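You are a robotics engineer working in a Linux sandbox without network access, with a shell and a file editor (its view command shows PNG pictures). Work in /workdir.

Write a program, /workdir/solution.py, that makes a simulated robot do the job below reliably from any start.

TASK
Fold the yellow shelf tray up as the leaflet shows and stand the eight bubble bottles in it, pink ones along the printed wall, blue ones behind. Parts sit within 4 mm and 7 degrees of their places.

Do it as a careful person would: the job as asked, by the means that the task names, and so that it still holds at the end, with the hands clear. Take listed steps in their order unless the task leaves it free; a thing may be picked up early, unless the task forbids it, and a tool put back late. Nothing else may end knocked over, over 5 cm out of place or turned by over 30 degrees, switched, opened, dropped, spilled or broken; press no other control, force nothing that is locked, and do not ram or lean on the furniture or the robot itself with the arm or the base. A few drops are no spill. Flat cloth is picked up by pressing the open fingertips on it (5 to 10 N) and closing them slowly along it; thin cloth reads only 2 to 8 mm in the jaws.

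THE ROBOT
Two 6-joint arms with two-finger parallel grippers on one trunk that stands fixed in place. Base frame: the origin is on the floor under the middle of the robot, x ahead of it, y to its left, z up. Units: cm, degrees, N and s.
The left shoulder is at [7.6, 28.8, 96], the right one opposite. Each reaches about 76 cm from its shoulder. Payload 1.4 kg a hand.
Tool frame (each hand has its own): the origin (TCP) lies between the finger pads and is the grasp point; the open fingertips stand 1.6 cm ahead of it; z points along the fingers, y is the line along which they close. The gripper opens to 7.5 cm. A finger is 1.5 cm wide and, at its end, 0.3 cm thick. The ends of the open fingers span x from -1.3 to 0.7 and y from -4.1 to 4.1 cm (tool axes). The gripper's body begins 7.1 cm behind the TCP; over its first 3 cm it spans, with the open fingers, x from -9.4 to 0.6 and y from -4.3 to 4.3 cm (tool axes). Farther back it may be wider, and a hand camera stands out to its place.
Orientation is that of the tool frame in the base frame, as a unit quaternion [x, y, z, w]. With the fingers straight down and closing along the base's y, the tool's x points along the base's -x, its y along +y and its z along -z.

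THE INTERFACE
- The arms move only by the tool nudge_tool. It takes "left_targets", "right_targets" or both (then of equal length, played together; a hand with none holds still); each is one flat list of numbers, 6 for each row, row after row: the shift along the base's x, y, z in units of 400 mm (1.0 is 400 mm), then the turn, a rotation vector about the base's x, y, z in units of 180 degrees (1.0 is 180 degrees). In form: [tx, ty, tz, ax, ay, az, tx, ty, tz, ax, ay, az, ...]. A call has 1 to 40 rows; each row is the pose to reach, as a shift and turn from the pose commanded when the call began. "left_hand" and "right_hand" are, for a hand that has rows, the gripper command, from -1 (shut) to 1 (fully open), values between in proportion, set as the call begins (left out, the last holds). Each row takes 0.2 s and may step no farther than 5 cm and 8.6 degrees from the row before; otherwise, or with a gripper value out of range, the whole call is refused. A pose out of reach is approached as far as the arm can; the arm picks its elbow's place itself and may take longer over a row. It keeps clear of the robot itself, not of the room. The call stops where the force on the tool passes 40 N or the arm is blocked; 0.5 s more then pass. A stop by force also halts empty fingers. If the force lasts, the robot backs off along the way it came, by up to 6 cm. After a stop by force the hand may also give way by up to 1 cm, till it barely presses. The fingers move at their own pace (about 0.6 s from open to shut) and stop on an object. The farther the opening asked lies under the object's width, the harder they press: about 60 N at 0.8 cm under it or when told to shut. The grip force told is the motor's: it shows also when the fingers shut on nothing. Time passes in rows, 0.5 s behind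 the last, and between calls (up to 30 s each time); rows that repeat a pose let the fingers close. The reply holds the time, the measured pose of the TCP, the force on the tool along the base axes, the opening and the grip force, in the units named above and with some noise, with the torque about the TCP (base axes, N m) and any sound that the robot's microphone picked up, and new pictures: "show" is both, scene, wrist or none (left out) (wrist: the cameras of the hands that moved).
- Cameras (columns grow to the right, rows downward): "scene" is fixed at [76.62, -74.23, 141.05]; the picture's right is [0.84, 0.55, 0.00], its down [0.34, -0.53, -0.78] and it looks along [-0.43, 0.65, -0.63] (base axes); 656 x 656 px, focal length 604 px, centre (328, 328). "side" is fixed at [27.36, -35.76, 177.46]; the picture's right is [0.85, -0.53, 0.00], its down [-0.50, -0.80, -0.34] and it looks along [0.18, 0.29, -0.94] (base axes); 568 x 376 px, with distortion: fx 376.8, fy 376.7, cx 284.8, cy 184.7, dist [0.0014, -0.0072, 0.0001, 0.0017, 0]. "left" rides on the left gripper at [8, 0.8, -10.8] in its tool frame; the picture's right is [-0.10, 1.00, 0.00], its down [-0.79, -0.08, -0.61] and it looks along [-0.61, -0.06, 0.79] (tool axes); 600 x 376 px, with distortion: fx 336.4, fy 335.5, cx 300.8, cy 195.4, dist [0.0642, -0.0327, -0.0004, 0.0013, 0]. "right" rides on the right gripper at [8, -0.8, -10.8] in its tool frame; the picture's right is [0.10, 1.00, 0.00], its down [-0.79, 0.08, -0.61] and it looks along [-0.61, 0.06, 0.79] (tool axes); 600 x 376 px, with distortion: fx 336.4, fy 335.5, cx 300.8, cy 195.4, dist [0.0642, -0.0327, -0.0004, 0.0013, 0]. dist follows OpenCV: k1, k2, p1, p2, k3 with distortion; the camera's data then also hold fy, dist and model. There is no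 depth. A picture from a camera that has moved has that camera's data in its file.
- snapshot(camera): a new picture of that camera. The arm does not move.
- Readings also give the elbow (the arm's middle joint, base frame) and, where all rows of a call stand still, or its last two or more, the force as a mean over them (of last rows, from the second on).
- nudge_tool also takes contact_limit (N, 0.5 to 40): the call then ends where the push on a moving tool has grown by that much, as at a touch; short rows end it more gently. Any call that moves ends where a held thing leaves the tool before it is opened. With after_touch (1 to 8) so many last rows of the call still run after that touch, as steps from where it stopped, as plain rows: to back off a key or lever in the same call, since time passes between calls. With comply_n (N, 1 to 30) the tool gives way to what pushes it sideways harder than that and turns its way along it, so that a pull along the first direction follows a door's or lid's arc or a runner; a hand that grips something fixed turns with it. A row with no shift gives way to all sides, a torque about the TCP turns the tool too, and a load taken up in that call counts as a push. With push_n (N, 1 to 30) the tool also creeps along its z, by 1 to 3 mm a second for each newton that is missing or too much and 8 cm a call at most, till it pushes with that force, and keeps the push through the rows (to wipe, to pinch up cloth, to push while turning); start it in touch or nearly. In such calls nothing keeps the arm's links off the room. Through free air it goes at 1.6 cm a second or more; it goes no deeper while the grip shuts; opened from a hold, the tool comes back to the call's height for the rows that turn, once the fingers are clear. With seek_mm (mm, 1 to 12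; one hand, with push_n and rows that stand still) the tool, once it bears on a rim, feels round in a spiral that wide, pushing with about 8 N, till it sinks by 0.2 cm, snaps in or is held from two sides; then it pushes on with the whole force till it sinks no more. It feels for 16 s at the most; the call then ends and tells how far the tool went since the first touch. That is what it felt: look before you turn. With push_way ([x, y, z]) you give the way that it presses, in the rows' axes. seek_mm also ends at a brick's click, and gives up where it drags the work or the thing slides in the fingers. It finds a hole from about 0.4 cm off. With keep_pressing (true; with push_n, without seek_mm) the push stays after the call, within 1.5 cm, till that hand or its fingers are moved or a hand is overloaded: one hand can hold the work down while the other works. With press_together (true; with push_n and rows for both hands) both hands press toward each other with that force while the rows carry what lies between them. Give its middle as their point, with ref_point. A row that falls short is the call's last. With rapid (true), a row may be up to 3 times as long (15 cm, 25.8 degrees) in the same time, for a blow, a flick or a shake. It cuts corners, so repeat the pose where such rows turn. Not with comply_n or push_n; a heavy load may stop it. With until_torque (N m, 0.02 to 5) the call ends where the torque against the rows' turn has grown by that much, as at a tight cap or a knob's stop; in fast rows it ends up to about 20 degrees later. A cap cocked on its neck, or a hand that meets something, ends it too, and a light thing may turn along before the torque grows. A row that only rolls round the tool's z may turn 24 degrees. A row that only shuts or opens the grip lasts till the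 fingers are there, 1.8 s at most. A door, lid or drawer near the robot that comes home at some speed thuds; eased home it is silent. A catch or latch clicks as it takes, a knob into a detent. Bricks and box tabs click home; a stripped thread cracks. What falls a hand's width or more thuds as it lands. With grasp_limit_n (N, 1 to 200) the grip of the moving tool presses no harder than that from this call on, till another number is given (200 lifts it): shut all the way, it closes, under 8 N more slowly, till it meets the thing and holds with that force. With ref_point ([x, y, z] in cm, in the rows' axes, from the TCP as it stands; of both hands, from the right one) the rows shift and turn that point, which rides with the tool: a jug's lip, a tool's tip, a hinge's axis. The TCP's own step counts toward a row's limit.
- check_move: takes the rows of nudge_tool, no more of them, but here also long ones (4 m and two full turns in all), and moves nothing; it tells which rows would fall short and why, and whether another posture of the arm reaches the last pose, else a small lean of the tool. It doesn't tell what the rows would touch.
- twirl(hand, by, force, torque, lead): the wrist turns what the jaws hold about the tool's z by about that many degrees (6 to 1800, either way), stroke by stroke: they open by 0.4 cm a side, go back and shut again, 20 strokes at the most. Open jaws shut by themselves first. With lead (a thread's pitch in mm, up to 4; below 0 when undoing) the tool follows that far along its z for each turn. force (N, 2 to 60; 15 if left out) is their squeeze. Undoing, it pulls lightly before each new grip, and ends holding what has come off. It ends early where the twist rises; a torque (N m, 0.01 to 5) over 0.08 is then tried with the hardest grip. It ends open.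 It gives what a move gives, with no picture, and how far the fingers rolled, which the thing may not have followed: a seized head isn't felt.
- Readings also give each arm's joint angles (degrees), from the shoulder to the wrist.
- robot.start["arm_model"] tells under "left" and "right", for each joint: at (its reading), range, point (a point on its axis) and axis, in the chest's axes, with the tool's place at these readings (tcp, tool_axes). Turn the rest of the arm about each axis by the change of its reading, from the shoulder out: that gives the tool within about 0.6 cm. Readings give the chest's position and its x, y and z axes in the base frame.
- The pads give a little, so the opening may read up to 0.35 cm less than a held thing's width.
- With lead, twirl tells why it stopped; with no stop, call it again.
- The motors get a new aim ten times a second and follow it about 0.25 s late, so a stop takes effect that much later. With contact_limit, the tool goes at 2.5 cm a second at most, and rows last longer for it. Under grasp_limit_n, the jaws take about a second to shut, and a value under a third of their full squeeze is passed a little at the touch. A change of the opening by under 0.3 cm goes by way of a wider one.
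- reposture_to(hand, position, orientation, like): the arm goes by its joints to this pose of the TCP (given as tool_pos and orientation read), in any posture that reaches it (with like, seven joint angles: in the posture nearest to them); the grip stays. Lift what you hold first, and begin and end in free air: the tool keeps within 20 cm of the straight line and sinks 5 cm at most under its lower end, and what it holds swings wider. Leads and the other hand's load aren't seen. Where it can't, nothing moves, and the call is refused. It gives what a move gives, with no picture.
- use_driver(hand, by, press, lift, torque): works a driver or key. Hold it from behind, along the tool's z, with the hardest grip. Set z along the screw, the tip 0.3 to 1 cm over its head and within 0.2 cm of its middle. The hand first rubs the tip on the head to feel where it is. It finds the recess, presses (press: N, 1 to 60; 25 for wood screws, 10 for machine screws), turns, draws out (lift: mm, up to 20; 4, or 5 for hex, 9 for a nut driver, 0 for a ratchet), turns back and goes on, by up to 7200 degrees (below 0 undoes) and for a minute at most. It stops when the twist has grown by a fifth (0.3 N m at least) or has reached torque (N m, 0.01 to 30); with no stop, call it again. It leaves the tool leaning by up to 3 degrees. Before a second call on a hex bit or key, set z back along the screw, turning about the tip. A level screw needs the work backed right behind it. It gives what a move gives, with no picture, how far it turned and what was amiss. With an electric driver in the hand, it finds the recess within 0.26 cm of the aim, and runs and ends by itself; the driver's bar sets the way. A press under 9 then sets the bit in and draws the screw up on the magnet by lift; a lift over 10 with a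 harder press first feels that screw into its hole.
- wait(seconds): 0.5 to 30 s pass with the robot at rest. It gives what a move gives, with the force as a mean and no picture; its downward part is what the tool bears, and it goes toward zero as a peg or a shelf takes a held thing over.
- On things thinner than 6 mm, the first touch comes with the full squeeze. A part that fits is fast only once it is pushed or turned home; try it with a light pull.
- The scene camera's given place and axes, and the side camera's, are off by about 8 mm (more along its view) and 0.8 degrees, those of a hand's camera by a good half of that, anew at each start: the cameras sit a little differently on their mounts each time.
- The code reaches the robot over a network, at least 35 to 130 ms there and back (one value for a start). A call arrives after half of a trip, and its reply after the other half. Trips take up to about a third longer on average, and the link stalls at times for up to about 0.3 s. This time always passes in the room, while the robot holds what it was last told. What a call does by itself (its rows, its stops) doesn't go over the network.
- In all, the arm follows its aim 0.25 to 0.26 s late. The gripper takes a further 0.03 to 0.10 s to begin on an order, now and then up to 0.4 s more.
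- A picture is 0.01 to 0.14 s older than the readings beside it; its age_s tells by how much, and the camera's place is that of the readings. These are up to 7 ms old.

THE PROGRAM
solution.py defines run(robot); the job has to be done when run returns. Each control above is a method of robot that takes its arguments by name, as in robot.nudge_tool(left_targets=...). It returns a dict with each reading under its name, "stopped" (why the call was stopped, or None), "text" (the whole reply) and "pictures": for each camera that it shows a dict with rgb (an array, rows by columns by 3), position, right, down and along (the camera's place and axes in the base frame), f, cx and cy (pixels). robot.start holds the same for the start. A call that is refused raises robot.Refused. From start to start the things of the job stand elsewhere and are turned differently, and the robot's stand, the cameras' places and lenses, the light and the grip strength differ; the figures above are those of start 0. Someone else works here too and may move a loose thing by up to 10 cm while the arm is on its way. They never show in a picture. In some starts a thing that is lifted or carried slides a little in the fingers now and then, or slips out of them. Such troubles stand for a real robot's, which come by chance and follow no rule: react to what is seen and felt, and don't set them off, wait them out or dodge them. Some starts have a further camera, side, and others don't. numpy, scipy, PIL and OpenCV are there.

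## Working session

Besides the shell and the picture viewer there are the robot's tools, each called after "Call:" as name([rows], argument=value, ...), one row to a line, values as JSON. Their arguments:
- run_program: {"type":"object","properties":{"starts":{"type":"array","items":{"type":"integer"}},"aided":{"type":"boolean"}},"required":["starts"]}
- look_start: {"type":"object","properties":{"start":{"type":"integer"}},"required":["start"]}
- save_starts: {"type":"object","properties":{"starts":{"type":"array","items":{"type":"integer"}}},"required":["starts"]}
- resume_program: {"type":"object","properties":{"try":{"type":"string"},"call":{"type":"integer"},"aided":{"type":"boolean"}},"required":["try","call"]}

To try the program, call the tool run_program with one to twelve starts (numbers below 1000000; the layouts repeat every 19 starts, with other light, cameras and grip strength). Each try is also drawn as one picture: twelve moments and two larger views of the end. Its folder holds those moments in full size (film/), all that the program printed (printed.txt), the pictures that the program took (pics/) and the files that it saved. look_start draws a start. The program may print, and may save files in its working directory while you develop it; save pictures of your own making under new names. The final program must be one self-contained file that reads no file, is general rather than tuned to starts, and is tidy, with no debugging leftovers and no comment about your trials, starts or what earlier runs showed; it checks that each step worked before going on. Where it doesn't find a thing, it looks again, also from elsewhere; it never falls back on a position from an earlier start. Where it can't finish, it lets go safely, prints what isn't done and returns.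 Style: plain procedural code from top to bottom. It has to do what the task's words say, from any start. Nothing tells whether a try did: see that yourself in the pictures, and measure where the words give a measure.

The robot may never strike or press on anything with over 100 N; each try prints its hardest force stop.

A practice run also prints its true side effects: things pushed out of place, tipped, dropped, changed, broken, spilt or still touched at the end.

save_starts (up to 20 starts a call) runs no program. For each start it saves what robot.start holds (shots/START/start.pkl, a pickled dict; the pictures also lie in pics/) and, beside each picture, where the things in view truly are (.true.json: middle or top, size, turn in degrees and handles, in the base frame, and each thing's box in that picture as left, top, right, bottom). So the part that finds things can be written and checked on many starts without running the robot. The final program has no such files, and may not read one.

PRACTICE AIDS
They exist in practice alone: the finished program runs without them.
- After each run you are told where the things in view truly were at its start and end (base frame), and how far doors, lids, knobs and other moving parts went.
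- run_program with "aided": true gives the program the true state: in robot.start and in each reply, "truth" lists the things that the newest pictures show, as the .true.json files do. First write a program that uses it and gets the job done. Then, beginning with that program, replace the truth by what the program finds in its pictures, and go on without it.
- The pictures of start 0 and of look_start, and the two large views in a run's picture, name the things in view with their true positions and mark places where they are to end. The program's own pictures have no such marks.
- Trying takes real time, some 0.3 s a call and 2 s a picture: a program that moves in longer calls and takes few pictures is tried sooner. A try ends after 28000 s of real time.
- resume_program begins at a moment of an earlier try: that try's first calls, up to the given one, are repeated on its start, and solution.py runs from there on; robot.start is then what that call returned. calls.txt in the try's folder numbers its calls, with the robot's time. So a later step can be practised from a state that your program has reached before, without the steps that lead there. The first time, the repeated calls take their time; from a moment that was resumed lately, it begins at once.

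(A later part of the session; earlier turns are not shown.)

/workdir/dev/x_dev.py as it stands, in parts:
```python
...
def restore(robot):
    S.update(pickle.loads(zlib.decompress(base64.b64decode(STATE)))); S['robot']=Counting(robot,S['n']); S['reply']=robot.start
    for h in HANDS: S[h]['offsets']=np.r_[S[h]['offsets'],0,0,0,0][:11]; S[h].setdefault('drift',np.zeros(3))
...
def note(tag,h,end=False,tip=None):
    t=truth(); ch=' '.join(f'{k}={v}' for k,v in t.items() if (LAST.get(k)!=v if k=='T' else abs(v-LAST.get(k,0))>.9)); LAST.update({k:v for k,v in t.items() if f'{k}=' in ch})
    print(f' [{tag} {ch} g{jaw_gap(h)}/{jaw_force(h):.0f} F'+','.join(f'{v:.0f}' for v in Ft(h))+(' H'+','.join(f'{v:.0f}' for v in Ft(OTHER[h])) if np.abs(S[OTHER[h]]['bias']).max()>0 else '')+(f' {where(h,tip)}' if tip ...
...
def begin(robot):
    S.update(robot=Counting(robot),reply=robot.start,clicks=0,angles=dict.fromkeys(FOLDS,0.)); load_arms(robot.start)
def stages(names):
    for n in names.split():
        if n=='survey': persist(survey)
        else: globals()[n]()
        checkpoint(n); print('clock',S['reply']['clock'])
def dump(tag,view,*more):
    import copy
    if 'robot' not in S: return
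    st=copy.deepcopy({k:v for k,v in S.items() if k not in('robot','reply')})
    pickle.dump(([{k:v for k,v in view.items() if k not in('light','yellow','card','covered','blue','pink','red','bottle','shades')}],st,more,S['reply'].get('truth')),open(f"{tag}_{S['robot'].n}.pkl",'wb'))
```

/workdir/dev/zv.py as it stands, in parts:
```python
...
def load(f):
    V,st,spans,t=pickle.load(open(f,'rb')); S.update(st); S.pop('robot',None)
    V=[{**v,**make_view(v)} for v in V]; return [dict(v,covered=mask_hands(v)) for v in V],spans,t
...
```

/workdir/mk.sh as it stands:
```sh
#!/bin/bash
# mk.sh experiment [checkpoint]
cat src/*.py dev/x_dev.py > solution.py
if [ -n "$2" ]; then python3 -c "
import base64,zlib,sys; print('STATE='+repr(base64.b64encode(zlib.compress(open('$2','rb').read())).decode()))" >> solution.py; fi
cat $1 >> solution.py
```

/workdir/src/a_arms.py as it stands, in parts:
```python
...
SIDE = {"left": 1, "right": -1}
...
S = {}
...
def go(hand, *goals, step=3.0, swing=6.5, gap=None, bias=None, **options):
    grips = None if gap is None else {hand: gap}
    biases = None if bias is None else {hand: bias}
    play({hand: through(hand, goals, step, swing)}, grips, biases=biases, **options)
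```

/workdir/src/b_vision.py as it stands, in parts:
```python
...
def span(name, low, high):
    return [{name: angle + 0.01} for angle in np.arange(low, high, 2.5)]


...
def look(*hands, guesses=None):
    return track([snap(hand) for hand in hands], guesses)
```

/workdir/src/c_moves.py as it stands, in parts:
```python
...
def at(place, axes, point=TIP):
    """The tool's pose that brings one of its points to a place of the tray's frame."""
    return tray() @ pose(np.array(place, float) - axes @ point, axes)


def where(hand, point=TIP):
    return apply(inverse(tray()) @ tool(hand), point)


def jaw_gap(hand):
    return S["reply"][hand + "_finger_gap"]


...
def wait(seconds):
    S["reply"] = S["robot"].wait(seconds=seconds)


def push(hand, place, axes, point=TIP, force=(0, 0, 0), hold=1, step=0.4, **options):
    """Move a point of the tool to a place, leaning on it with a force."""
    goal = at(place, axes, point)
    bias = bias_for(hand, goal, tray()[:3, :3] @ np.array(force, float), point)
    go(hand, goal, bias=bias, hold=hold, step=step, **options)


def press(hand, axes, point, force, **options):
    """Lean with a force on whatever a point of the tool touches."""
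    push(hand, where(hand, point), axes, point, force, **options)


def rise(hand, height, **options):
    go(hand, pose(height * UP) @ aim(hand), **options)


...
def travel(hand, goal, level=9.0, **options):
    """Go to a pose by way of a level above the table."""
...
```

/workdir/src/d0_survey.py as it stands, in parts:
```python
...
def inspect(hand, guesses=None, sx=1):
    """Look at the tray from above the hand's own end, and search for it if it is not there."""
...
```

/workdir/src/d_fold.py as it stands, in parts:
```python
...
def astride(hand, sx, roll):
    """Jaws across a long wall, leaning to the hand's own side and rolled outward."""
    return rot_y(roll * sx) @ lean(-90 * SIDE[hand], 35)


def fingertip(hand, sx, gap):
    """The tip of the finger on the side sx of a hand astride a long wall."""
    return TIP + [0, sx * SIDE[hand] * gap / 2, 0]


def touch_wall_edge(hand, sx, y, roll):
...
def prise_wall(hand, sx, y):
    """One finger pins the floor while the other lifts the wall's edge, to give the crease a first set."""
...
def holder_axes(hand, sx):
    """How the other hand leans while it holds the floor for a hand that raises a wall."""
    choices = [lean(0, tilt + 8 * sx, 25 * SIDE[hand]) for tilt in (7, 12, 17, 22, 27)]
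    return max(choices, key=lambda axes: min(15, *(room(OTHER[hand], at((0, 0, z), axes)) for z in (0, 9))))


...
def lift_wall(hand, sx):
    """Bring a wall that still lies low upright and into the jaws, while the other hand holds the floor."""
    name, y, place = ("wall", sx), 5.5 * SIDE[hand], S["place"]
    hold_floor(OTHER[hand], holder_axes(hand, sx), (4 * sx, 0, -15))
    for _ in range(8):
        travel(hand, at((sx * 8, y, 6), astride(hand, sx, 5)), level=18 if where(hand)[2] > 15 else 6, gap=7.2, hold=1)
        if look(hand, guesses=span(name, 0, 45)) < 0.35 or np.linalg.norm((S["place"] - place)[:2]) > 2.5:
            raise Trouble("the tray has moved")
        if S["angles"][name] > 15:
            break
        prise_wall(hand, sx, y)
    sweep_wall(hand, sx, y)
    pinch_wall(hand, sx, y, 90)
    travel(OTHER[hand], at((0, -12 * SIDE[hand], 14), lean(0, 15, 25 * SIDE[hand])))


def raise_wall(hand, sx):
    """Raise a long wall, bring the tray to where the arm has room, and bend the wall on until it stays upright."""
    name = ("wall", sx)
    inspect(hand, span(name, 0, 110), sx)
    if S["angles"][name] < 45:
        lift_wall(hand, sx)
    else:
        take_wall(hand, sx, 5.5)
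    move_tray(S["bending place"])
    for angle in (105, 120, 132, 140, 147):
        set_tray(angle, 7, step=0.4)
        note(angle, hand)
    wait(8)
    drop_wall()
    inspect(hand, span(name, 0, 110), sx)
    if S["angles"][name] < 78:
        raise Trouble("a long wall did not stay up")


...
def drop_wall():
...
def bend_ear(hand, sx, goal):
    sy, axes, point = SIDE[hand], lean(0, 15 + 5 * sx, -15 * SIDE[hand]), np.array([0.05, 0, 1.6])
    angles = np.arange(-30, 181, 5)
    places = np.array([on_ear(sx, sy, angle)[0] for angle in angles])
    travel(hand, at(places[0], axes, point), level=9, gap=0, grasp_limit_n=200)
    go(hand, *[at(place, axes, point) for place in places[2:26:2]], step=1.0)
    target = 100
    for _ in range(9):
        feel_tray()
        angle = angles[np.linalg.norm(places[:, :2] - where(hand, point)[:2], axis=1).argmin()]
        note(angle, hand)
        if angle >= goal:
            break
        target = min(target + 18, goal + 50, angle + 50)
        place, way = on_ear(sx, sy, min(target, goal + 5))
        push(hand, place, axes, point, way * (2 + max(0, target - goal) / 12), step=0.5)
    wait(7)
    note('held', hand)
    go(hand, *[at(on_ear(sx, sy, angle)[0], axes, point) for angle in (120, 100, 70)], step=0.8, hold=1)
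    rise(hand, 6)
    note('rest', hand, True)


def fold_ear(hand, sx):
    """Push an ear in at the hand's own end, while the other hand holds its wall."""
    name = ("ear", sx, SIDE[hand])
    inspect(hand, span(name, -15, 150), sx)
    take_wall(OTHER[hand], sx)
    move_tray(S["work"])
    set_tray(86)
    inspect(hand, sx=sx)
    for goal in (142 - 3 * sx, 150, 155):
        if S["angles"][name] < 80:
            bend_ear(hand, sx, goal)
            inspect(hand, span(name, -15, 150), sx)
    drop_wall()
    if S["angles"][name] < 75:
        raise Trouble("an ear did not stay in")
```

```bash
cd /workdir; python3 - <<'EOF'
import re
p='src/d_fold.py'; s=open(p).read()
s=s.replace('''holder_axes(hand, sx), (4 * sx, 0, -15))''','''holder_axes(hand, sx), (3 * sx, 0, -12))''')
s=s.replace('''    wait(8)
    drop_wall()
    inspect(hand, span(name, 0, 110), sx)''','''    wait(8)
    drop_wall()
    S["angles"].update({("ear", sx, sy): -8.0 for sy in (1, -1)})
    S["angles"]["wall", -sx] = min(S["angles"]["wall", -sx], 73.0)
    inspect(hand, span(name, 0, 110), sx)''')
s=s.replace('''    go(hand, *[at(place, axes, point) for place in places[2:26:2]], step=1.0)
''','''    S["angles"]["ear", sx, sy] = 45.0
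    go(hand, *[at(place, axes, point) for place in places[2:26:2]], step=1.0)
''')
s=s.replace('''    name = ("ear", sx, SIDE[hand])
    inspect(hand, span(name, -15, 150), sx)''','''    name = ("ear", sx, SIDE[hand])
    inspect(hand, span(name, -15, 150) if S["angles"][name] > 15 else None, sx)''')
open(p,'w').write(s)
EOF
cat > dev/e50.py <<'EOF'
@guard
def run(robot):
    begin(robot); stages('survey raise_walls fold_ears fold_ends fill_tray')
EOF
./mk.sh dev/e50.py; python3 -c "import solution"
```

```text
(no output)
```

Call:
run_program(starts=[0,1], aided=true)

```text
start 0: the program ran to its end; ended at 1109 s after 629 calls; force stops 4, the hardest at 45 N; side effects: shelf tray left roll is still touched; shelf tray left inner is still touched; shelf tray front is still touched; picture: runs/106_start0/film.png
truly, at the start (base frame, cm): yellow shelf tray middle [44.0, -1.8, 74.1], turned -108.0 degrees; small bubble bottle middle [41.3, 25.5, 79.9], turned 4.0 degrees; small bubble bottle middle [42.9, -30.2, 79.9], turned 167.0 degrees; small bubble bottle middle [44.5, 34.3, 79.9], turned 35.0 degrees; small bubble bottle middle [36.6, -38.7, 79.9], turned 72.0 degrees; small bubble bottle middle [56.8, -29.0, 79.9], turned 7.0 degrees; small bubble bottle middle [49.6, 22.2, 79.9], turned -28.0 degrees; small bubble bottle middle [58.8, -42.8, 79.9], turned 13.0 degrees; small bubble bottle middle [63.6, 21.7, 79.9], turned 69.0 degrees; yellow shelf tray front wall middle [36.5, 0.7, 74.1], turned to -0.0 degrees (shut 90.0, open 0.0); yellow shelf tray left front ear middle [40.6, 12.5, 74.1], turned to -0.0 degrees (shut 90.0, open 0.0); yellow shelf tray left outer wall middle [48.1, 10.5, 74.1], turned to 0.0 degrees (shut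 90.0, open 0.0); yellow shelf tray left wall top middle [49.0, 13.2, 74.1], turned to -0.0 degrees (shut 90.0, open 0.0); yellow shelf tray left inner wall middle [49.8, 15.8, 74.1], turned to -0.0 degrees (shut 90.0, open 0.0); yellow shelf tray right front ear middle [32.7, -11.3, 74.1], turned to 0.0 degrees (shut 90.0, open 0.0); yellow shelf tray back wall middle [51.5, -4.3, 74.1], turned to -0.0 degrees (shut 90.0, open 0.0)
truly, at the end (base frame, cm): yellow shelf tray middle [42.0, 0.1, 74.6], turned -86.0 degrees; small bubble bottle middle [37.0, 34.9, 79.9], turned 20.0 degrees; small bubble bottle middle [43.5, -34.7, 79.9], turned 163.0 degrees; small bubble bottle middle [44.5, 34.3, 79.9], turned 35.0 degrees; small bubble bottle middle [36.6, -38.7, 79.9], turned 72.0 degrees; small bubble bottle middle [56.8, -29.0, 79.9], turned 7.0 degrees; small bubble bottle middle [52.3, 35.1, 79.9], turned -11.0 degrees; small bubble bottle middle [58.8, -42.8, 79.9], turned 13.0 degrees; small bubble bottle middle [63.6, 21.7, 79.9], turned 69.0 degrees; yellow shelf tray left wall top middle [41.0, 10.2, 79.5], turned to 80.1 degrees (shut 90.0, open 0.0); yellow shelf tray left inner wall middle [41.2, 9.9, 77.2], turned to 99.7 degrees (shut 90.0, open 0.0); yellow shelf tray left outer wall middle [41.2, 10.6, 77.0], turned to 89.6 degrees (shut 90.0, open 0.0); yellow shelf tray left front ear middle [37.8, 10.0, 76.9], turned to 89.9 degrees (shut 90.0, open 0.0); yellow shelf tray left back ear middle [44.2, 10.4, 77.0], turned to 89.5 degrees (shut 90.0, open 0.0); yellow shelf tray right front ear middle [39.1, -10.3, 76.9], turned to 89.6 degrees (shut 90.0, open 0.0); yellow shelf tray front wall middle [36.1, -0.3, 76.6], turned to 82.9 degrees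 (shut 90.0, open 0.0)
truly, parts that move: yellow shelf tray front wall turns from 90 (shut) to 0 (open) degrees: -0 at the start, -0 to 144.4 on the way, 82.9 at the end; yellow shelf tray left front ear turns from 90 (shut) to 0 (open) degrees: -0 at the start, -17.7 to 148.7 on the way, 89.9 at the end; yellow shelf tray left outer wall turns from 90 (shut) to 0 (open) degrees: 0 at the start, 0 to 90.7 on the way, 89.6 at the end; yellow shelf tray left wall top turns from 90 (shut) to 0 (open) degrees: -0 at the start, -5.2 to 98.8 on the way, 80.1 at the end; yellow shelf tray left inner wall turns from 90 (shut) to 0 (open) degrees: -0 at the start, -0.1 to 138.2 on the way, 99.7 at the end; yellow shelf tray right front ear turns from 90 (shut) to 0 (open) degrees: 0 at the start, -6.5 to 153 on the way, 89.6 at the end; yellow shelf tray back wall turns from 90 (shut) to 0 (open) degrees: -0 at the start, -0 to 146.2 on the way, 86.5 at the end; yellow shelf tray right inner wall turns from 90 (shut) to 0 (open) degrees: -0 at the start, -0.1 to 1.4 on the way, 1.2 at the end
] [160 rfe=152.0 g0.0/46 F0,-1,2 H1,-0,7] [held rfe=153.0 g0.0/46 F1,-1,0 H1,0,7] [rest rfe=90.4 g0.0/46 F0,0,-2 H1,-0,6]

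 look470 0.81 [42.46  0.31  1.05] [-0.74  0.31  0.05] rfe=90/90.4

checkpoint fold_ears call 473
clock 818.2

 look476 0.83 [42.43 -0.02  0.89] [-0.77 -0.02 -0.11] low=1/0.4 lwt=1/0.1 liw=1/-0.1
 [pinch T=([43.1, 0.0, 74.1], -89.0, 0) fw=87.0 g0.2/60 F-2,-1,1 [-5.61 -4.21  2.16]] [tipped T=([43.6, -8.2, 83.6], -81.0, 56) g0.2/60 F-2,-2,2]

 look495 0.87 [41.67 -0.11  0.65] [-0.83 -0.01 -0.35] low=26/ lwt=1/1.3 liw=1/1.4

 look498 0.83 [41.82 -0.03  0.52] [-0.68  0.07 -0.48] row=1/ rwt=1/ riw=1/
 [pinch T=([42.6, -0.1, 74.2], -89.0, 0) low=25.2 lwt=1.3 g0.2/60 F0,1,6 [-5.52  4.1   2.32]] [tipped T=([43.8, 8.3, 83.2], -99.0, 56) liw=1.4 g0.2/60 F-2,1,1]

 look517 0.86 [41.78  0.16 -0.19] [-0.82  0.16 -0.19] row=28/ rwt=1/1.3 riw=1/1.4

checkpoint crease call 517

 look520 0.87 [41.77  0.09 -0.07] [-0.83  0.09 -0.07] low=26/ lwt=1/1.3 liw=1/1.3
 [pinch T=([42.4, 0.0, 74.2], -91.0, 0) row=27.2 rwt=1.3 riw=1.4 g0.2/60 F-2,-1,1 [-5.64 -6.74  2.16]]
 look529 0.91 [41.93 -2.04 -0.41] [-0.87 -0.04 -0.41] 
 | 0 [88.7, 79.8, 88.1] 5.35 8 [ 3. -4. 26.] [9.87 3.92] | 1 [88.7, 79.9, 88.0] 5.35 6 [ 3. -6. 25.] [9.87 3.94] | 2 [88.7, 79.9, 87.9] 5.3 4 [ 3. -3. 27.] [9.88 3.98]
 look572 0.84 [41.25 -1.56  1.63] [-0.75 -0.16 -0.37] low=48/ lwt=42/54.6 liw=64/51.7

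  STOP call 591 stopped in row 6 (left hand): the force on the tool passed its limit at 45 N (the readings are from after the stop); the commanded pose is now the measured one

RETRY close_end ('left',) stopped in row 6 (left hand): the force on the tool passed its limit at 45 N (the readings are from after the stop); the commanded pose is now the measured one

 look599 0.78 [41.73 -1.35  4.19] [-0.87 -0.05  0.19] lbe=95/84.6 low=50/51.0 lwt=41/26.1 liw=50/66.2
 [pinch T=([43.1, -1.2, 74.2], -85.0, 0) row=10.2 liw=66.1 lwt=26.1 g0.2/60 F-0,-0,6 [-4.86 -4.97  3.09]]
 look608 0.84 [41.87 -1.09  1.25] [-0.83  0.01  0.25] lwt=41/26.1 liw=51/66.1 row=26/10.2

  SHORT call 628 ['left hand out of reach, approached as far as the arm can: row 4 (row 4: the arm would meet the other arm; short by 1.2 cm and 3.0 degrees)']

  SOUND call 628 ['heard: click, click']

RETRY close_end ('left',) a pose was out of reach

  SHORT call 629 ['right hand out of reach, approached as far as the arm can: row 1 (row 1: the arm would meet the other arm; short by 0.7 cm and 2.0 degrees)']
TROUBLE a pose was out of reach

start 1: the program ran to its end; ended at 2986 s after 1596 calls; force stops 2, the hardest at 44 N; side effects: none; picture: runs/106_start1/film.png
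truly, at the start (base frame, cm): yellow shelf tray middle [44.5, -2.1, 74.1], turned -109.0 degrees; small bubble bottle middle [36.2, 18.0, 79.9], turned 18.0 degrees; small bubble bottle middle [37.3, -36.8, 79.9], turned 17.0 degrees; small bubble bottle middle [40.6, 32.6, 79.9], turned -108.0 degrees; small bubble bottle middle [42.5, -44.1, 79.9], turned 63.0 degrees; small bubble bottle middle [47.4, -34.2, 79.9], turned 60.0 degrees; small bubble bottle middle [54.5, 26.1, 79.9], turned -2.0 degrees; small bubble bottle middle [59.7, -33.3, 79.9], turned 111.0 degrees; small bubble bottle middle [64.0, 30.8, 79.9], turned 67.0 degrees; yellow shelf tray right inner wall middle [38.4, -19.6, 74.1], turned to -0.0 degrees (shut 90.0, open 0.0); yellow shelf tray right wall top middle [39.3, -17.0, 74.1], turned to -0.0 degrees (shut 90.0, open 0.0); yellow shelf tray right outer wall middle [40.2, -14.4, 74.1], turned to 0.0 degrees (shut 90.0, open 0.0); yellow shelf tray right front ear middle [33.0, -11.3, 74.1], turned to 0.0 degrees (shut 90.0, open 0.0); yellow shelf tray right back ear middle [47.7, -16.5, 74.1], turned to -0.0 degrees (shut 90.0, open 0.0); yellow shelf tray front wall middle [37.1, 0.5, 74.1], turned to -0.0 degrees (shut 90.0, open 0.0); yellow shelf tray back wall middle [52.0, -4.7, 74.1], turned to -0.0 degrees (shut 90.0, open 0.0)
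truly, at the end (base frame, cm): yellow shelf tray middle [43.0, 1.6, 74.1], turned -91.0 degrees; small bubble bottle middle [35.7, 40.0, 79.9], turned 60.0 degrees; small bubble bottle middle [37.3, -36.8, 79.9], turned 17.0 degrees; small bubble bottle middle [41.1, 34.5, 79.9], turned -104.0 degrees; small bubble bottle middle [42.5, -44.1, 79.9], turned 63.0 degrees; small bubble bottle middle [47.4, -34.2, 79.9], turned 60.0 degrees; small bubble bottle middle [55.5, 34.4, 79.9], turned 8.0 degrees; small bubble bottle middle [58.3, -35.0, 79.9], turned 109.0 degrees; small bubble bottle middle [64.0, 30.8, 79.9], turned 67.0 degrees; yellow shelf tray left wall top middle [43.1, 11.8, 79.1], turned to 79.9 degrees (shut 90.0, open 0.0); yellow shelf tray left front ear middle [40.0, 11.9, 76.5], turned to 89.5 degrees (shut 90.0, open 0.0); yellow shelf tray left inner wall middle [43.1, 11.5, 76.8], turned to 99.1 degrees (shut 90.0, open 0.0); yellow shelf tray left outer wall middle [43.1, 12.2, 76.6], turned to 89.5 degrees (shut 90.0, open 0.0); yellow shelf tray front wall middle [37.5, 1.7, 76.6], turned to 88.4 degrees (shut 90.0, open 0.0); yellow shelf tray left back ear middle [46.3, 11.8, 76.5], turned to 89.5 degrees (shut 90.0, open 0.0); yellow shelf tray back wall middle [48.5, 1.6, 76.6], turned to 88.8 degrees (shut 90.0, open 0.0)
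truly, parts that move: yellow shelf tray right inner wall turns from 90 (shut) to 0 (open) degrees: -0 at the start, -0.9 to 1.4 on the way, -0.3 at the end; yellow shelf tray right wall top turns from 90 (shut) to 0 (open) degrees: -0 at the start, -1.3 to 1.3 on the way, -0.4 at the end; yellow shelf tray right outer wall turns from 90 (shut) to 0 (open) degrees: 0 at the start, 0 to 27.1 on the way, 10.7 at the end; yellow shelf tray right front ear turns from 90 (shut) to 0 (open) degrees: 0 at the start, -66.6 to 150.2 on the way, -11.5 at the end; yellow shelf tray right back ear turns from 90 (shut) to 0 (open) degrees: -0 at the start, -9.7 to 142.7 on the way, 82.4 at the end; yellow shelf tray front wall turns from 90 (shut) to 0 (open) degrees: -0 at the start, -0 to 144.2 on the way, 88.4 at the end; yellow shelf tray back wall turns from 90 (shut) to 0 (open) degrees: -0 at the start, -0 to 146.2 on the way, 88.8 at the end; yellow shelf tray left front ear turns from 90 (shut) to 0 (open) degrees: -0 at the start, -17.3 to 147.6 on the way, 89.5 at the end
.11 -0.03] rfe=78/-11.3 row=9/10.6 rwt=0/-0.7 riw=1/-0.5
 [pinch T=([43.2, 1.9, 74.2], -91.0, 0) lwt=80.8 g0.2/54 F-1,0,3 [-5.55  6.6   2.1 ]]
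 look1299 0.72 [43.52  1.97 -0.47] [0.32 0.07 0.53] lbe=84/89.5 lfe=84/89.5 lwt=88/80.8 liw=91/98.3
 | 0 [10.6, None, None] 5.03 0 [11. -4. 20.] [-11.51   4.8 ] | 1 [10.6, -0.6, None] 4.99 0 [ 8. -4. 25.] [-14.23   5.13] | 2 [None, None, None] 5.19 0 [ 1. -0. -1.] [-14.98   1.94]
 look1345 0.69 [43.18  1.98 -1.05] [ 0.28  0.28 -0.05] lbe=84/89.5 lfe=84/89.5 lwt=88/80.6 liw=91/98.4 row=9/ rwt=1/ riw=1/
 | 0 [10.7, None, None] 5.03 0 [10. -3. 21.] [-11.45   4.83] | 1 [10.6, -0.6, None] 4.99 0 [ 8. -3. 25.] [-14.13   5.06] | 2 [None, None, None] 5.23 1 [-0. -1.  3.] [-15.1    2.14]
 look1391 0.74 [43.12  1.92 -0.81] [0.22 0.22 0.19] lbe=84/89.5 lfe=84/89.5 lwt=88/80.5 liw=91/98.6 row=9/ rwt=1/ riw=1/
 | 0 [10.6, None, None] 4.95 0 [10. -3. 21.] [-11.35   4.8 ] | 1 [10.6, -0.5, None] 4.95 0 [ 9. -3. 26.] [-13.99   5.3 ] | 2 [None, None, None] 5.15 0 [-0. -0.  3.] [-15.23   2.12]
 look1437 0.73 [43.39  1.86 -0.97] [0.29 0.26 0.03] lbe=84/89.5 lfe=84/89.5 lwt=88/80.3 liw=91/98.7 row=9/ rwt=1/ riw=1/

RETRY close_end ('right',) an end wall did not stay shut

 look1446 0.67 [43.49  1.85 -1.1 ] [ 0.39  0.15 -0.1 ] rfe=77/-11.4 row=9/10.6 rwt=1/-0.5 riw=1/-0.4
 [pinch T=([43.4, 1.7, 74.2], -91.0, 1) liw=98.7 g0.2/54 F-3,0,5 [-5.44  6.62  2.13]]
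 look1455 0.75 [43.64  2.02 -0.04] [0.24 0.32 0.96] lbe=84/89.5 lfe=84/89.5 lwt=88/80.3 liw=91/98.7
 | 0 [10.7, None, None] 5.03 0 [10. -3. 22.] [-11.46   4.77] | 1 [10.6, -0.5, None] 4.99 0 [ 7. -4. 25.] [-14.08   5.2 ] | 2 [None, None, None] 5.23 0 [-1. -0.  4.] [-15.08   2.15]
 look1501 0.72 [43.38  1.82 -0.9 ] [0.28 0.22 0.1 ] lbe=84/89.5 lfe=84/89.5 lwt=88/80.2 liw=91/98.8 row=9/ rwt=1/ riw=1/
 | 0 [10.7, None, None] 5.03 0 [10. -3. 22.] [-11.45   4.94] | 1 [10.7, -0.5, None] 4.99 0 [ 8. -3. 25.] [-14.1    5.34] | 2 [None, None, None] 5.23 0 [ 1. -0.  2.] [-15.18   2.13]
 look1547 0.73 [43.25  1.72 -1.28] [0.25 0.12 0.72] lbe=84/89.5 lfe=84/89.5 lwt=88/80.1 liw=91/99.0 row=9/ rwt=1/ riw=1/
 | 0 [10.7, None, None] 5.03 0 [10. -3. 20.] [-11.3    4.89] | 1 [10.7, -0.4, None] 4.99 0 [ 7. -5. 26.] [-13.96   5.24] | 2 [None, None, None] 5.19 0 [ 1. -0.  2.] [-15.06   2.14]
 look1593 0.74 [43.29  1.83 -0.5 ] [0.29 0.23 0.5 ] lbe=84/89.5 lfe=84/89.5 lwt=88/79.9 liw=91/99.1 row=9/ rwt=1/ riw=1/

RETRY close_end ('right',) an end wall did not stay shut
TROUBLE an end wall did not stay shut
```

```bash
cd /workdir; grep -n "RETRY\|STOP\|SHORT\|SOUND\|checkpoint\|clock" runs/106_start0/printed.txt | cut -c1-220; echo; grep -n "RETRY\|STOP\|SHORT\|SOUND\|checkpoint\|clock" runs/106_start1/printed.txt | cut -c1-220; awk '/checkpoint crease/{f=1} f' runs/106_start1/printed.txt | head -30 | cut -c1-400
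```

```text
3:checkpoint survey call 37
4:clock 61.6
38:  STOP call 240 stopped in row 1 (right hand): the force on the tool passed its limit at 40 N (the readings are from after the stop); the commanded pose is now the measured one
40:RETRY raise_wall ('left', 1) stopped in row 1 (right hand): the force on the tool passed its limit at 40 N (the readings are from after the stop); the commanded pose is now the measured one
46:  STOP call 262 stopped in row 2 (right hand): the force on the tool passed its limit at 40 N (the readings are from after the stop); the commanded pose is now the measured one
48:RETRY raise_wall ('left', 1) stopped in row 2 (right hand): the force on the tool passed its limit at 40 N (the readings are from after the stop); the commanded pose is now the measured one
57:  STOP call 306 stopped in row 2 (right hand): the force on the tool passed its limit at 40 N (the readings are from after the stop); the commanded pose is now the measured one
59:RETRY raise_wall ('left', 1) stopped in row 2 (right hand): the force on the tool passed its limit at 40 N (the readings are from after the stop); the commanded pose is now the measured one
70:checkpoint raise_walls call 370
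71:clock 640.1
101:checkpoint fold_ears call 473
102:clock 818.2
114:checkpoint crease call 517
122:  STOP call 591 stopped in row 6 (left hand): the force on the tool passed its limit at 45 N (the readings are from after the stop); the commanded pose is now the measured one
124:RETRY close_end ('left',) stopped in row 6 (left hand): the force on the tool passed its limit at 45 N (the readings are from after the stop); the commanded pose is now the measured one
130:  SHORT call 628 ['left hand out of reach, approached as far as the arm can: row 4 (row 4: the arm would meet the other arm; short by 1.2 cm and 3.0 degrees)']
132:  SOUND call 628 ['heard: click, click']
134:RETRY close_end ('left',) a pose was out of reach
136:  SHORT call 629 ['right hand out of reach, approached as far as the arm can: row 1 (row 1: the arm would meet the other arm; short by 0.7 cm and 2.0 degrees)']

3:checkpoint survey call 37
4:clock 61.5
24:  STOP call 187 stopped in row 2 (right hand): the force on the tool passed its limit at 40 N (the readings are from after the stop); the commanded pose is now the measured one
26:RETRY begin_walls () stopped in row 2 (right hand): the force on the tool passed its limit at 40 N (the readings are from after the stop); the commanded pose is now the measured one
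48:checkpoint raise_walls call 305
49:clock 525.1
79:checkpoint fold_ears call 407
80:clock 704.3
92:checkpoint crease call 451
100:  STOP call 525 stopped in row 6 (left hand): the force on the tool passed its limit at 44 N (the readings are from after the stop); the commanded pose is now the measured one
102:RETRY close_end ('left',) stopped in row 6 (left hand): the force on the tool passed its limit at 44 N (the readings are from after the stop); the commanded pose is now the measured one
108:  SOUND call 562 ['heard: click, click']
116:RETRY close_end ('left',) an end wall did not stay shut
132:RETRY close_end ('right',) an end wall did not stay shut
144:RETRY close_end ('right',) an end wall did not stay shut
156:RETRY close_end ('right',) an end wall did not stay shut
168:RETRY close_end ('right',) an end wall did not stay shut
180:RETRY close_end ('right',) an end wall did not stay shut
192:RETRY close_end ('right',) an end wall did not stay shut
checkpoint crease call 451

 look454 0.91 [42.6   0.18 -0.69] [0.1  0.18 0.31] low=28/ lwt=1/1.3 liw=1/1.3
 [pinch T=([42.4, -0.1, 74.2], -91.0, 0) fw=87.6 row=26.9 rwt=1.3 riw=1.4 g0.2/54 F0,0,7 [-5.53 -6.69  2.2 ]]
 look463 0.90 [42.97 -1.88 -0.23] [ 0.07  0.12 -0.23] 
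 | 0 [89.2, 72.7, 100.3] 5.34 7 [ 3. -7. 26.] [10.    3.99] | 1 [89.2, 72.6, 100.5] 5.3 4 [ 3. -5. 26.] [10.13  4.  ] | 2 [89.2, 72.5, 100.7] 5.26 3 [ 2. -4. 27.] [10.19  4.02]
 look506 0.84 [42.39 -1.38  2.64] [ 0.19 -0.18  0.64] low=47/ lwt=41/55.0 liw=64/59.7

  STOP call 525 stopped in row 6 (left hand): the force on the tool passed its limit at 44 N (the readings are from after the stop); the commanded pose is now the measured one

RETRY close_end ('left',) stopped in row 6 (left hand): the force on the tool passed its limit at 44 N (the readings are from after the stop); the commanded pose is now the measured one

 look533 0.89 [42.8  -0.97  4.95] [-0.    0.13 -0.05] low=50/51.2 lwt=41/26.1 liw=50/66.1
 [pinch T=([43.5, -0.9, 74.2], -84.0, 0) fw=86.2 row=25.6 liw=66.1 lwt=26.0 g0.2/54 F1,-0,6 [-4.55 -4.75  3.11]]
 look542 0.88 [43.18 -0.93  1.3 ] [-0.02  0.07 -0.7 ] lwt=41/26.0 liw=50/66.1

  SOUND call 562 ['heard: click, click']
 | 0 [89.5, 87.6, 92.9] 5.3 5 [ 4. -6. 25.] [10.21  3.91]
 look569 0.82 [42.55 -1.28  2.28] [-0.05 -0.48  0.28] bw=87/90.9 rbe=90/83.8 low=73/ lwt=44/86.3 liw=58/ row=25/12.6
 | 0 [89.6, 82.9, 97.6] 5.19 0 [ 5. -5. 28.] [10.74  3.94] | 1 [89.6, 83.0, 97.5] 5.19 0 [ 5. -3. 31.] [10.8   3.96] | 2 [89.6, 83.6, 96.9] 5.19 0 [ 3. -4. 29.] [11.03  3.91]
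 look606 0.83 [42.04 -1.06  3.39] [ 0.14 -0.46  0.39] bw=86/90.8 rbe=90/83.7 low=73/ lwt=44/82.3 liw=58/ row=24/12.7
 | 0 [89.6, 80.2, 100.2] 5.19 0 [ 4. -4. 29.] [10.79  3.96] | 1 [89.6, 81.4, 99.1] 5.19 0 [ 3. -3. 30.] [10.91  3.94] | 2 [89.5, 83.9, 96.6] 5.19 0 [ 4. -5. 28.] [11.06  3.92]
 look643 0.90 [42.03 -1.01  3.26] [ 0.03 -0.41  0.26] bw=86/90.7 rbe=91/83.7 fw=93/88.5 low=73/ lwt=43/82.7 liw=57/ row=20/12.8

RETRY close_end ('left',) an end wall did not stay shut

 look652 0.77 [42.29  0.81  4.56] [-0.21  0.01 -0.44] lbe=84/89.5 lfe=85/89.4 low=88/89.4 lwt=88/82.7 liw=91/96.4
 [pinch T=([42.9, 1.0, 74.2], -84.0, 0) rfe=87.7 fw=89.7 row=13.0 lwt=82.7 bw=90.7 g0.2/54 F0,-0,1 [-4.53 -4.88  3.01]]
 look661 0.76 [42.9  -0.78  0.56] [ 0.   -0.08 -0.44] lwt=88/82.7 row=18/13.0
```

View /workdir/runs/106_start1/film.png

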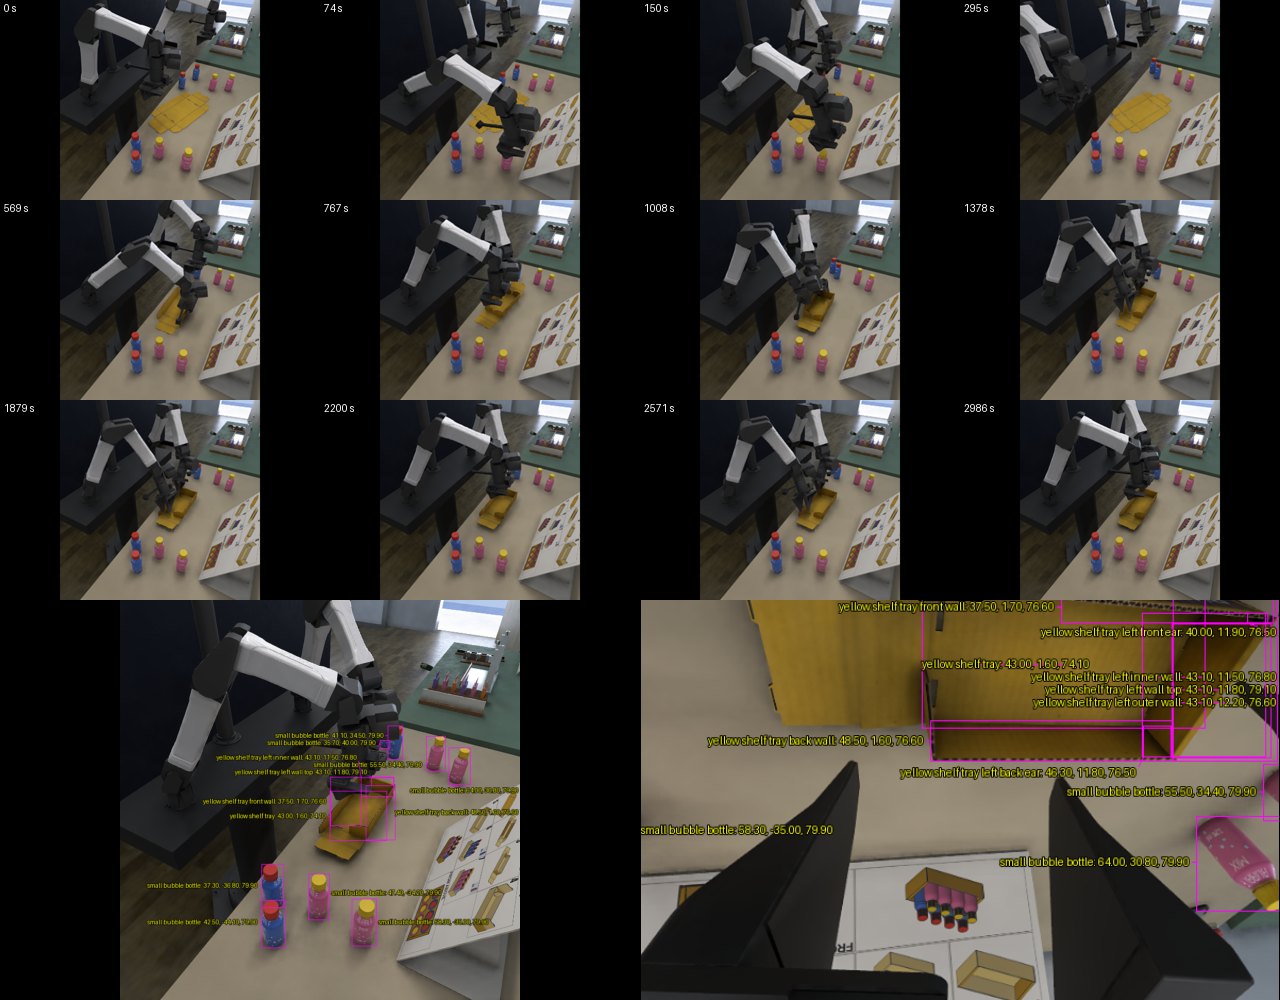

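```bash
cd /workdir; sed -n '30,62p' runs/106_start0/printed.txt | cut -c1-900; sed -n '236,242p' runs/106_start0/calls.txt | cut -c1-300
```

```text
 look210 0.96 [41.79 -4.28 17.16] [-0.81 -0.28  0.16] bw=-0/

 look215 0.99 [41.96 -4.07 17.36] [-0.74 -0.07  0.36] bw=0/0.5
 [touch T=([42.7, -4.0, 74.1], -73.0, 0) fw=85.8 row=0.0 rfe=-6.5 g7.25/4 F6,-1,2 H-3,-1,18 [10.14  5.75  0.17]] [1 bw=2.4 g7.1/10 F12,-1,17 H-4,-2,15] [0 T=([42.6, -4.0, 74.1], -72.0, 0) g6.75/8 F10,-0,16 H-4,-0,14] [-3 T=([42.5, -4.1, 74.1], -72.0, 0) bw=6.5 g6.33/5 F13,-2,16 H-5,-1,14] [-6 bw=9.3 g6.15/12 F13,-4,15 H-2,-1,17] [-8 bw=11.6 g6.12/12 F13,-3,16 H-3,-1,15] [-10 T=([42.4, -4.1, 74.1], -72.0, 0) bw=14.1 g6.1/11 F13,-2,14 H-2,-2,17] [-12 T=([42.4, -4.1, 74.1], -71.0, 0) bw=15.8 g6.1/10 F14,-3,15 H-3,-0,16] [-15 T=([42.3, -4.1, 74.1], -71.0, 0) bw=19.9 g6.08/8 F14,-1,15 H-4,-1,15] [-18 T=([42.2, -4.1, 74.1], -70.0, 0) bw=22.6 row=1.1 g5.8/7 F14,-2,17 H-5,-2,15] [-21 T=([42.0, -4.1, 74.1], -70.0, 0) bw=6.8 g5.15/0 F11,0,19 H-5,-0,15] [rest  g7.45/0 F-1,1,-1 H-4,-1,15]

 look233 0.93 [41.21 -4.07 20.27] [-0.89  0.03  0.27] bw=6/6.8
 [touch T=([42.1, -4.1, 74.1], -70.0, 0) g7.22/2 F7,-3,1 H-5,-2,16 [10.19  6.01  0.16]] [1 bw=8.6 g7.08/9 F11,-3,16 H-4,-1,16] [0 T=([42.0, -4.1, 74.1], -69.0, 0) bw=10.0 g6.7/8 F12,-2,15 H-4,0,14]
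  STOP call 240 stopped in row 1 (right hand): the force on the tool passed its limit at 40 N (the readings are from after the stop); the commanded pose is now the measured one

RETRY raise_wall ('left', 1) stopped in row 1 (right hand): the force on the tool passed its limit at 40 N (the readings are from after the stop); the commanded pose is now the measured one

 look250 0.97 [41.22 -4.41 20.71] [-0.78 -0.11 -0.29] bw=6/8.4

 look255 1.00 [41.23 -4.19 20.87] [-0.77  0.11 -0.13] bw=8/8.4
 [touch T=([42.0, -4.3, 74.1], -69.0, 0) bw=8.4 g7.22/2 F6,-1,4 H-2,-1,15 [10.25  5.92  0.12]] [1 bw=9.8 g7.03/7 F11,-3,16 H-4,-1,14] [0  g6.65/8 F10,-0,18 H-5,1,12]
  STOP call 262 stopped in row 2 (right hand): the force on the tool passed its limit at 40 N (the readings are from after the stop); the commanded pose is now the measured one

RETRY raise_wall ('left', 1) stopped in row 2 (right hand): the force on the tool passed its limit at 40 N (the readings are from after the stop); the commanded pose is now the measured one

 look272 0.99 [41.26 -4.68 21.17] [-0.74 -0.18  0.17] bw=7/8.2

 look277 0.99 [41.34 -4.47 21.37] [-0.66  0.03  0.37] bw=8/8.2
 [touch T=([42.1, -4.5, 74.1], -69.0, 0) bw=8.2 g7.25/2 F6,-0,5 H-3,-1,15 [10.53  5.84  0.13]] [1  g6.85/0 F9,-1,15 H-3,-2,15] [0 bw=9.4 g6.67/7 F11,-3,15 H-3,-1,14] [-3 T=([42.0, -4.5, 74.1], -68.0, 0) bw=14.0 g6.4/6 F10,-0,16 H-2,-1,13] [-6 T=([41.9, -4.5, 74.1], -68.0, 0) bw=17.6 low=1.1 g6.12/8 F12,-2,17 H-2,-0,13] [-8 T=([41.8, -4.5, 74.1], -68.0, 0) bw=19.1 g5.72/7 F12,-2,16 H-4,-1,14] [-10 T=([41.8, -4.6, 74.1], -67.0, 0) bw=20.8 g5.47/8 F13,-1,15 H-4,-1,14] [-12 T=([41.6, -4.6, 74.1], -67.0, 0) bw=22.4 g5.08/7 F13,-0,16 H-4,-1,14] [-15 bw=25.7 g5.05/6 F13,-2,17 H-5,-0,15] [-18 bw=28.6 g5.05/5 F13,-1,18 H-4,-1,14] [-21 bw=11.0 g4.85/0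 F10,0,20 H-5,-1,14] [rest T=([41.6, -4.6, 74.1], -66.0, 0) g7.45/0 F1,-1,-1 H-5,-0,14]

 look295 0.88 [40.88 -4.75 23.72] [-0.72 -0.15 -0.28] bw=5/11.0
 [touch  g7.2/3 F6,0,5 H-6,0,15 [10.15  5.76  0.14]] [1 bw=12.1 g7.05/10 F12,-2,18 H-5,-1,13] [0 bw=13.8 g6.7/8 F11,-1,17 H-4,-1,13] [-3 T=([41.5, -4.6, 74.1], -66.0, 0) bw=17.2 g6.4/6 F12,-2,16 H-5,0,14] [-6 T=([41.5, -4.7, 74.1], -66.0, 0) bw=20.6 g6.0/6 F12,-2,16 H-5,-1,13] [-8 bw=23.2 g5.78/10 F13,-2,16 H-5,-0,14] [-10 bw=24.9 g5.75/10 F13,-2,16 H-5,0,14]
  STOP call 306 stopped in row 2 (right hand): the force on the tool passed its limit at 40 N (the readings are from after the stop); the commanded pose is now the measured one

RETRY raise_wall ('left', 1) stopped in row 2 (right hand): the force on the tool passed its limit at 40 N (the readings are from after the stop); the commanded pose is now the measured one

 look316 0.99 [40.74 -5.09 25.16] [-0.66 -0.09  0.16] bw=10/11.9

236 392.6 s nudge_tool
237 394.2 s nudge_tool
238 395.6 s nudge_tool
239 396.5 s nudge_tool
240 397.3 s nudge_tool
241 399.9 s nudge_tool
242 401.5 s nudge_tool
```

```bash
cd /workdir; python3 - <<'EOF'
import pickle
v,st,sp,t=pickle.load(open('runs/106_start0/v_233.pkl','rb'))
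st['n']=233
pickle.dump(st,open('pics/ck_a.pkl','wb'))
print(st['place'],st['right']['bias'],st['right']['joints'],st['left']['joints'])
EOF
cat > dev/e51.py <<'EOF'
_play=play
def play(paths,grips=None,*a,**k):
    try: _play(paths,grips,*a,**k)
    finally:
        r=S['reply']; print('\n',S['robot'].n,grips,r['clock'],'R',r['right_tool_pos'],r['right_force'],r['right_torque'],r['right_joint angles'],r['right_finger_gap'],r['right_grasp_force'],end='')
        if r['stopped']: print(r['text'])
@guard
def run(robot):
    restore(robot)
    S['place']=np.array([41.21,-4.07,20.27])
    for i in range(3): prise_wall('left',1,5.5)
EOF
./mk.sh dev/e51.py pics/ck_a.pkl
```

```text
[41.96296461 -4.06913707 17.36020828] [-0.0846364   0.81549063  0.27896263 -1.8681229   5.60808329 -1.72149246] [ 25.55756547  43.44418064 100.51226261  13.62113407  66.43075596
   7.98212374] [ 25.15200641  44.15591655  83.53069991  28.38300049  60.89475984
 -41.12392376]
```

Call:
resume_program(try="106_start0", call=233, aided=true)

```text
start 0: the program ran to its end; ended at 428 s after 24 calls; force stops 1, the hardest at 40 N; side effects: shelf tray is still touched; shelf tray back is still touched; picture: runs/107_start0/film.png
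truly, at the start (base frame, cm): yellow shelf tray middle [44.0, -1.8, 74.1], turned -108.0 degrees; small bubble bottle middle [41.3, 25.5, 79.9], turned 4.0 degrees; small bubble bottle middle [42.9, -30.2, 79.9], turned 167.0 degrees; small bubble bottle middle [44.5, 34.3, 79.9], turned 35.0 degrees; small bubble bottle middle [36.6, -38.7, 79.9], turned 72.0 degrees; small bubble bottle middle [56.8, -29.0, 79.9], turned 7.0 degrees; small bubble bottle middle [49.6, 22.2, 79.9], turned -28.0 degrees; small bubble bottle middle [58.8, -42.8, 79.9], turned 13.0 degrees; small bubble bottle middle [63.6, 21.7, 79.9], turned 69.0 degrees; yellow shelf tray front wall middle [36.5, 0.7, 74.1], turned to -0.0 degrees (shut 90.0, open 0.0); yellow shelf tray left front ear middle [40.6, 12.5, 74.1], turned to -0.0 degrees (shut 90.0, open 0.0); yellow shelf tray left outer wall middle [48.1, 10.5, 74.1], turned to 0.0 degrees (shut 90.0, open 0.0); yellow shelf tray left wall top middle [49.0, 13.2, 74.1], turned to -0.0 degrees (shut 90.0, open 0.0); yellow shelf tray left inner wall middle [49.8, 15.8, 74.1], turned to -0.0 degrees (shut 90.0, open 0.0); yellow shelf tray right front ear middle [32.7, -11.3, 74.1], turned to 0.0 degrees (shut 90.0, open 0.0); yellow shelf tray back wall middle [51.5, -4.3, 74.1], turned to -0.0 degrees (shut 90.0, open 0.0)
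truly, at the end (base frame, cm): yellow shelf tray middle [41.4, -4.2, 74.1], turned -66.0 degrees; small bubble bottle middle [37.0, 34.9, 79.9], turned 20.0 degrees; small bubble bottle middle [43.5, -34.7, 79.9], turned 163.0 degrees; small bubble bottle middle [44.5, 34.3, 79.9], turned 35.0 degrees; small bubble bottle middle [36.6, -38.7, 79.9], turned 72.0 degrees; small bubble bottle middle [56.8, -29.0, 79.9], turned 7.0 degrees; small bubble bottle middle [52.3, 35.1, 79.9], turned -11.0 degrees; small bubble bottle middle [58.8, -42.8, 79.9], turned 13.0 degrees; small bubble bottle middle [63.6, 21.7, 79.9], turned 69.0 degrees; yellow shelf tray front wall middle [36.2, -6.5, 76.6], turned to 85.3 degrees (shut 90.0, open 0.0); yellow shelf tray back wall middle [48.5, -1.1, 74.9], turned to 17.9 degrees (shut 90.0, open 0.0); yellow shelf tray left back ear middle [43.4, 10.3, 74.9], turned to 0.4 degrees (shut 90.0, open 0.0); yellow shelf tray left outer wall middle [36.2, 7.7, 74.2], turned to 0.7 degrees (shut 90.0, open 0.0); yellow shelf tray right outer wall middle [46.6, -16.1, 74.2], turned to 0.8 degrees (shut 90.0, open 0.0); yellow shelf tray left wall top middle [35.1, 10.2, 74.2], turned to -0.1 degrees (shut 90.0, open 0.0); yellow shelf tray right front ear middle [41.0, -18.1, 76.4], turned to -6.4 degrees (shut 90.0, open 0.0)
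truly, parts that move: yellow shelf tray front wall turns from 90 (shut) to 0 (open) degrees: -0 at the start, -0 to 144.4 on the way, 85.3 at the end; yellow shelf tray left front ear turns from 90 (shut) to 0 (open) degrees: -0 at the start, -17.7 to -0 on the way, -6.5 at the end; yellow shelf tray left outer wall turns from 90 (shut) to 0 (open) degrees: 0 at the start, 0 to 0.9 on the way, 0.7 at the end; yellow shelf tray left wall top turns from 90 (shut) to 0 (open) degrees: -0 at the start, -0.1 to 0.1 on the way, -0.1 at the end; yellow shelf tray left inner wall turns from 90 (shut) to 0 (open) degrees: -0 at the start, -0.1 to -0 on the way, -0 at the end; yellow shelf tray right front ear turns from 90 (shut) to 0 (open) degrees: 0 at the start, -6.5 to 0.1 on the way, -6.4 at the end; yellow shelf tray back wall turns from 90 (shut) to 0 (open) degrees: -0 at the start, -0 to 24.8 on the way, 17.9 at the end; yellow shelf tray right inner wall turns from 90 (shut) to 0 (open) degrees: -0 at the start, -0 to -0 on the way, -0 at the end
0.16, 0.03] [25.5, 43.6, 0.0, 100.5, 15.2, 67.2, 7.9] 0.0 36.2 [touch  g7.22/2 F5,-1,4 H-5,-1,17 [10.23  5.77  0.14]]
 252 None 420.6 R [42.07, -5.03, 76.21] [-3.6, -2.6, 15.3] [0.01, 0.17, 0.04] [25.5, 43.6, 0.0, 100.5, 15.1, 67.2, 7.9] 0.0 36.1
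 253 {'left': 6.88} 422.0 R [42.07, -5.03, 76.21] [-4.9, -3.4, 16.0] [0.01, 0.14, 0.02] [25.5, 43.6, 0.0, 100.5, 15.1, 67.2, 7.9] 0.0 35.4 [1  g6.85/0 F11,-4,15 H-6,-1,16]
 254 {'left': 6.56} 423.0 R [42.07, -5.03, 76.21] [-4.4, -2.2, 16.0] [0.0, 0.17, 0.06] [25.5, 43.6, 0.0, 100.5, 15.1, 67.2, 7.9] 0.0 35.4 [0 bw=10.7 g6.72/10 F11,-3,14 H-5,-1,16]
 255 {'left': 6.239999999999999} 424.4 R [42.04, -5.03, 76.21] [-3.5, -2.1, 14.9] [0.0, 0.18, 0.05] [25.5, 43.6, 0.0, 100.5, 15.2, 67.2, 7.9] 0.0 36.0 [-3 T=([41.5, -4.2, 74.1], -67.0, 0) bw=14.8 g6.33/6 F13,-3,14 H-4,-1,15]
 256 {'left': 5.919999999999999} 426.7 R [42.02, -5.02, 76.19] [-3.7, -2.2, 15.5] [-0.01, 0.18, 0.07] [25.5, 43.6, 0.0, 100.5, 15.3, 67.2, 7.9] 0.0 35.6 [-6 T=([41.5, -4.2, 74.1], -66.0, 0) bw=17.9 g6.03/6 F12,-3,14 H-4,-1,16]
  STOP call 257 stopped in row 2 (right hand): the force on the tool passed its limit at 40 N (the readings are from after the stop); the commanded pose is now the measured one

 257 {'left': 5.599999999999999} 427.5 R [41.97, -4.73, 76.5] [0.1, -0.1, 0.8] [0.04, -0.01, 0.02] [25.6, 43.5, 0.0, 100.2, 15.6, 66.4, 8.3] 0.0 0.0clock: 427.5
left_tool_pos: [45.34, 3.74, 76.58]
left_orientation: [0.564, 0.765, -0.136, 0.282]
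left_force: [1.3, 0.4, 5.9]
left_torque: [-0.08, 0.26, 0.03]
left_finger_gap: 5.7
left_grasp_force: 5.3
left_joint angles: [30.5, 40.3, 0.0, 106.9, 0.6, 71.9, -37.0]
left_elbow: [22.4, 20.3, 116.11]
right_tool_pos: [41.97, -4.73, 76.5]
right_orientation: [-0.181, 0.947, 0.244, 0.11]
right_force: [0.1, -0.1, 0.8]
right_torque: [0.04, -0.01, 0.02]
right_finger_gap: 0.0
right_grasp_force: 0.0
right_joint angles: [25.6, 43.5, 0.0, 100.2, 15.6, 66.4, 8.3]
right_elbow: [24.21, -21.3, 115.2]
left joints allow a turn about the tool's z of: [80.0, -160.0]
chest position: [-0.02, 0.0, 95.99]
chest axes: [[1.0, 0.0, 0.0001], [0.0, 1.0, 0.0], [-0.0001, 0.0, 1.0]]
stops so far: 1, the hardest at 40 N
stopped in row 2 (right hand): the force on the tool passed its limit at 40 N (the readings are from after the stop); the commanded pose is now the measured one
TROUBLE stopped in row 2 (right hand): the force on the tool passed its limit at 40 N (the readings are from after the stop); the commanded pose is now the measured one
```

```bash
cd /workdir; python3 - <<'EOF'
import pickle
v,st,sp,t=pickle.load(open('runs/106_start0/v_215.pkl','rb'))
st['n']=215
pickle.dump(st,open('pics/ck_a.pkl','wb'))
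EOF
cat > dev/e51.py <<'EOF'
def prise_wall(hand, sx, y, grip=11):
    touch_wall_edge(hand, sx, y, 5)
    inner, force = fingertip(hand, -sx, 7.2), (-sx * 10, 0, -19)
    push(hand, [*where(hand, inner)[:2], 0.2], astride(hand, sx, 2), inner, (-sx * 7, 0, -13), swing=1)
    for roll in (1, 0, -3, -6, -9, -12, -15, -18, -21, -24):
        inner = fingertip(hand, -sx, jaw_gap(hand))
        press(hand, astride(hand, sx, roll), inner, force, swing=1.2, gap=0, grasp_limit_n=grip, hold=1 if roll > -6 else 6)
        note(roll, hand, tip=inner)
        if jaw_gap(hand) < 4:
            break
    else:
        wait(5)
        press(hand, astride(hand, sx, -12), inner, (-sx * 5, 0, -15), swing=2)
    press(hand, astride(hand, sx, -5), inner, (0, 0, -5), swing=3, gap=7.5)
    rise(hand, 1, hold=1)
    note('rest', hand, True)
@guard
def run(robot):
    restore(robot)
    S['place']=np.array([41.96,-4.07,17.36])
    for i in range(2):
        prise_wall('left',1,5.5)
        travel('left', at((8, 5.5, 6), astride('left', 1, 5)), level=6, gap=7.2, hold=1); look('left', guesses=span(('wall',1), 0, 45))
EOF
./mk.sh dev/e51.py pics/ck_a.pkl
```

```text
(no output)
```

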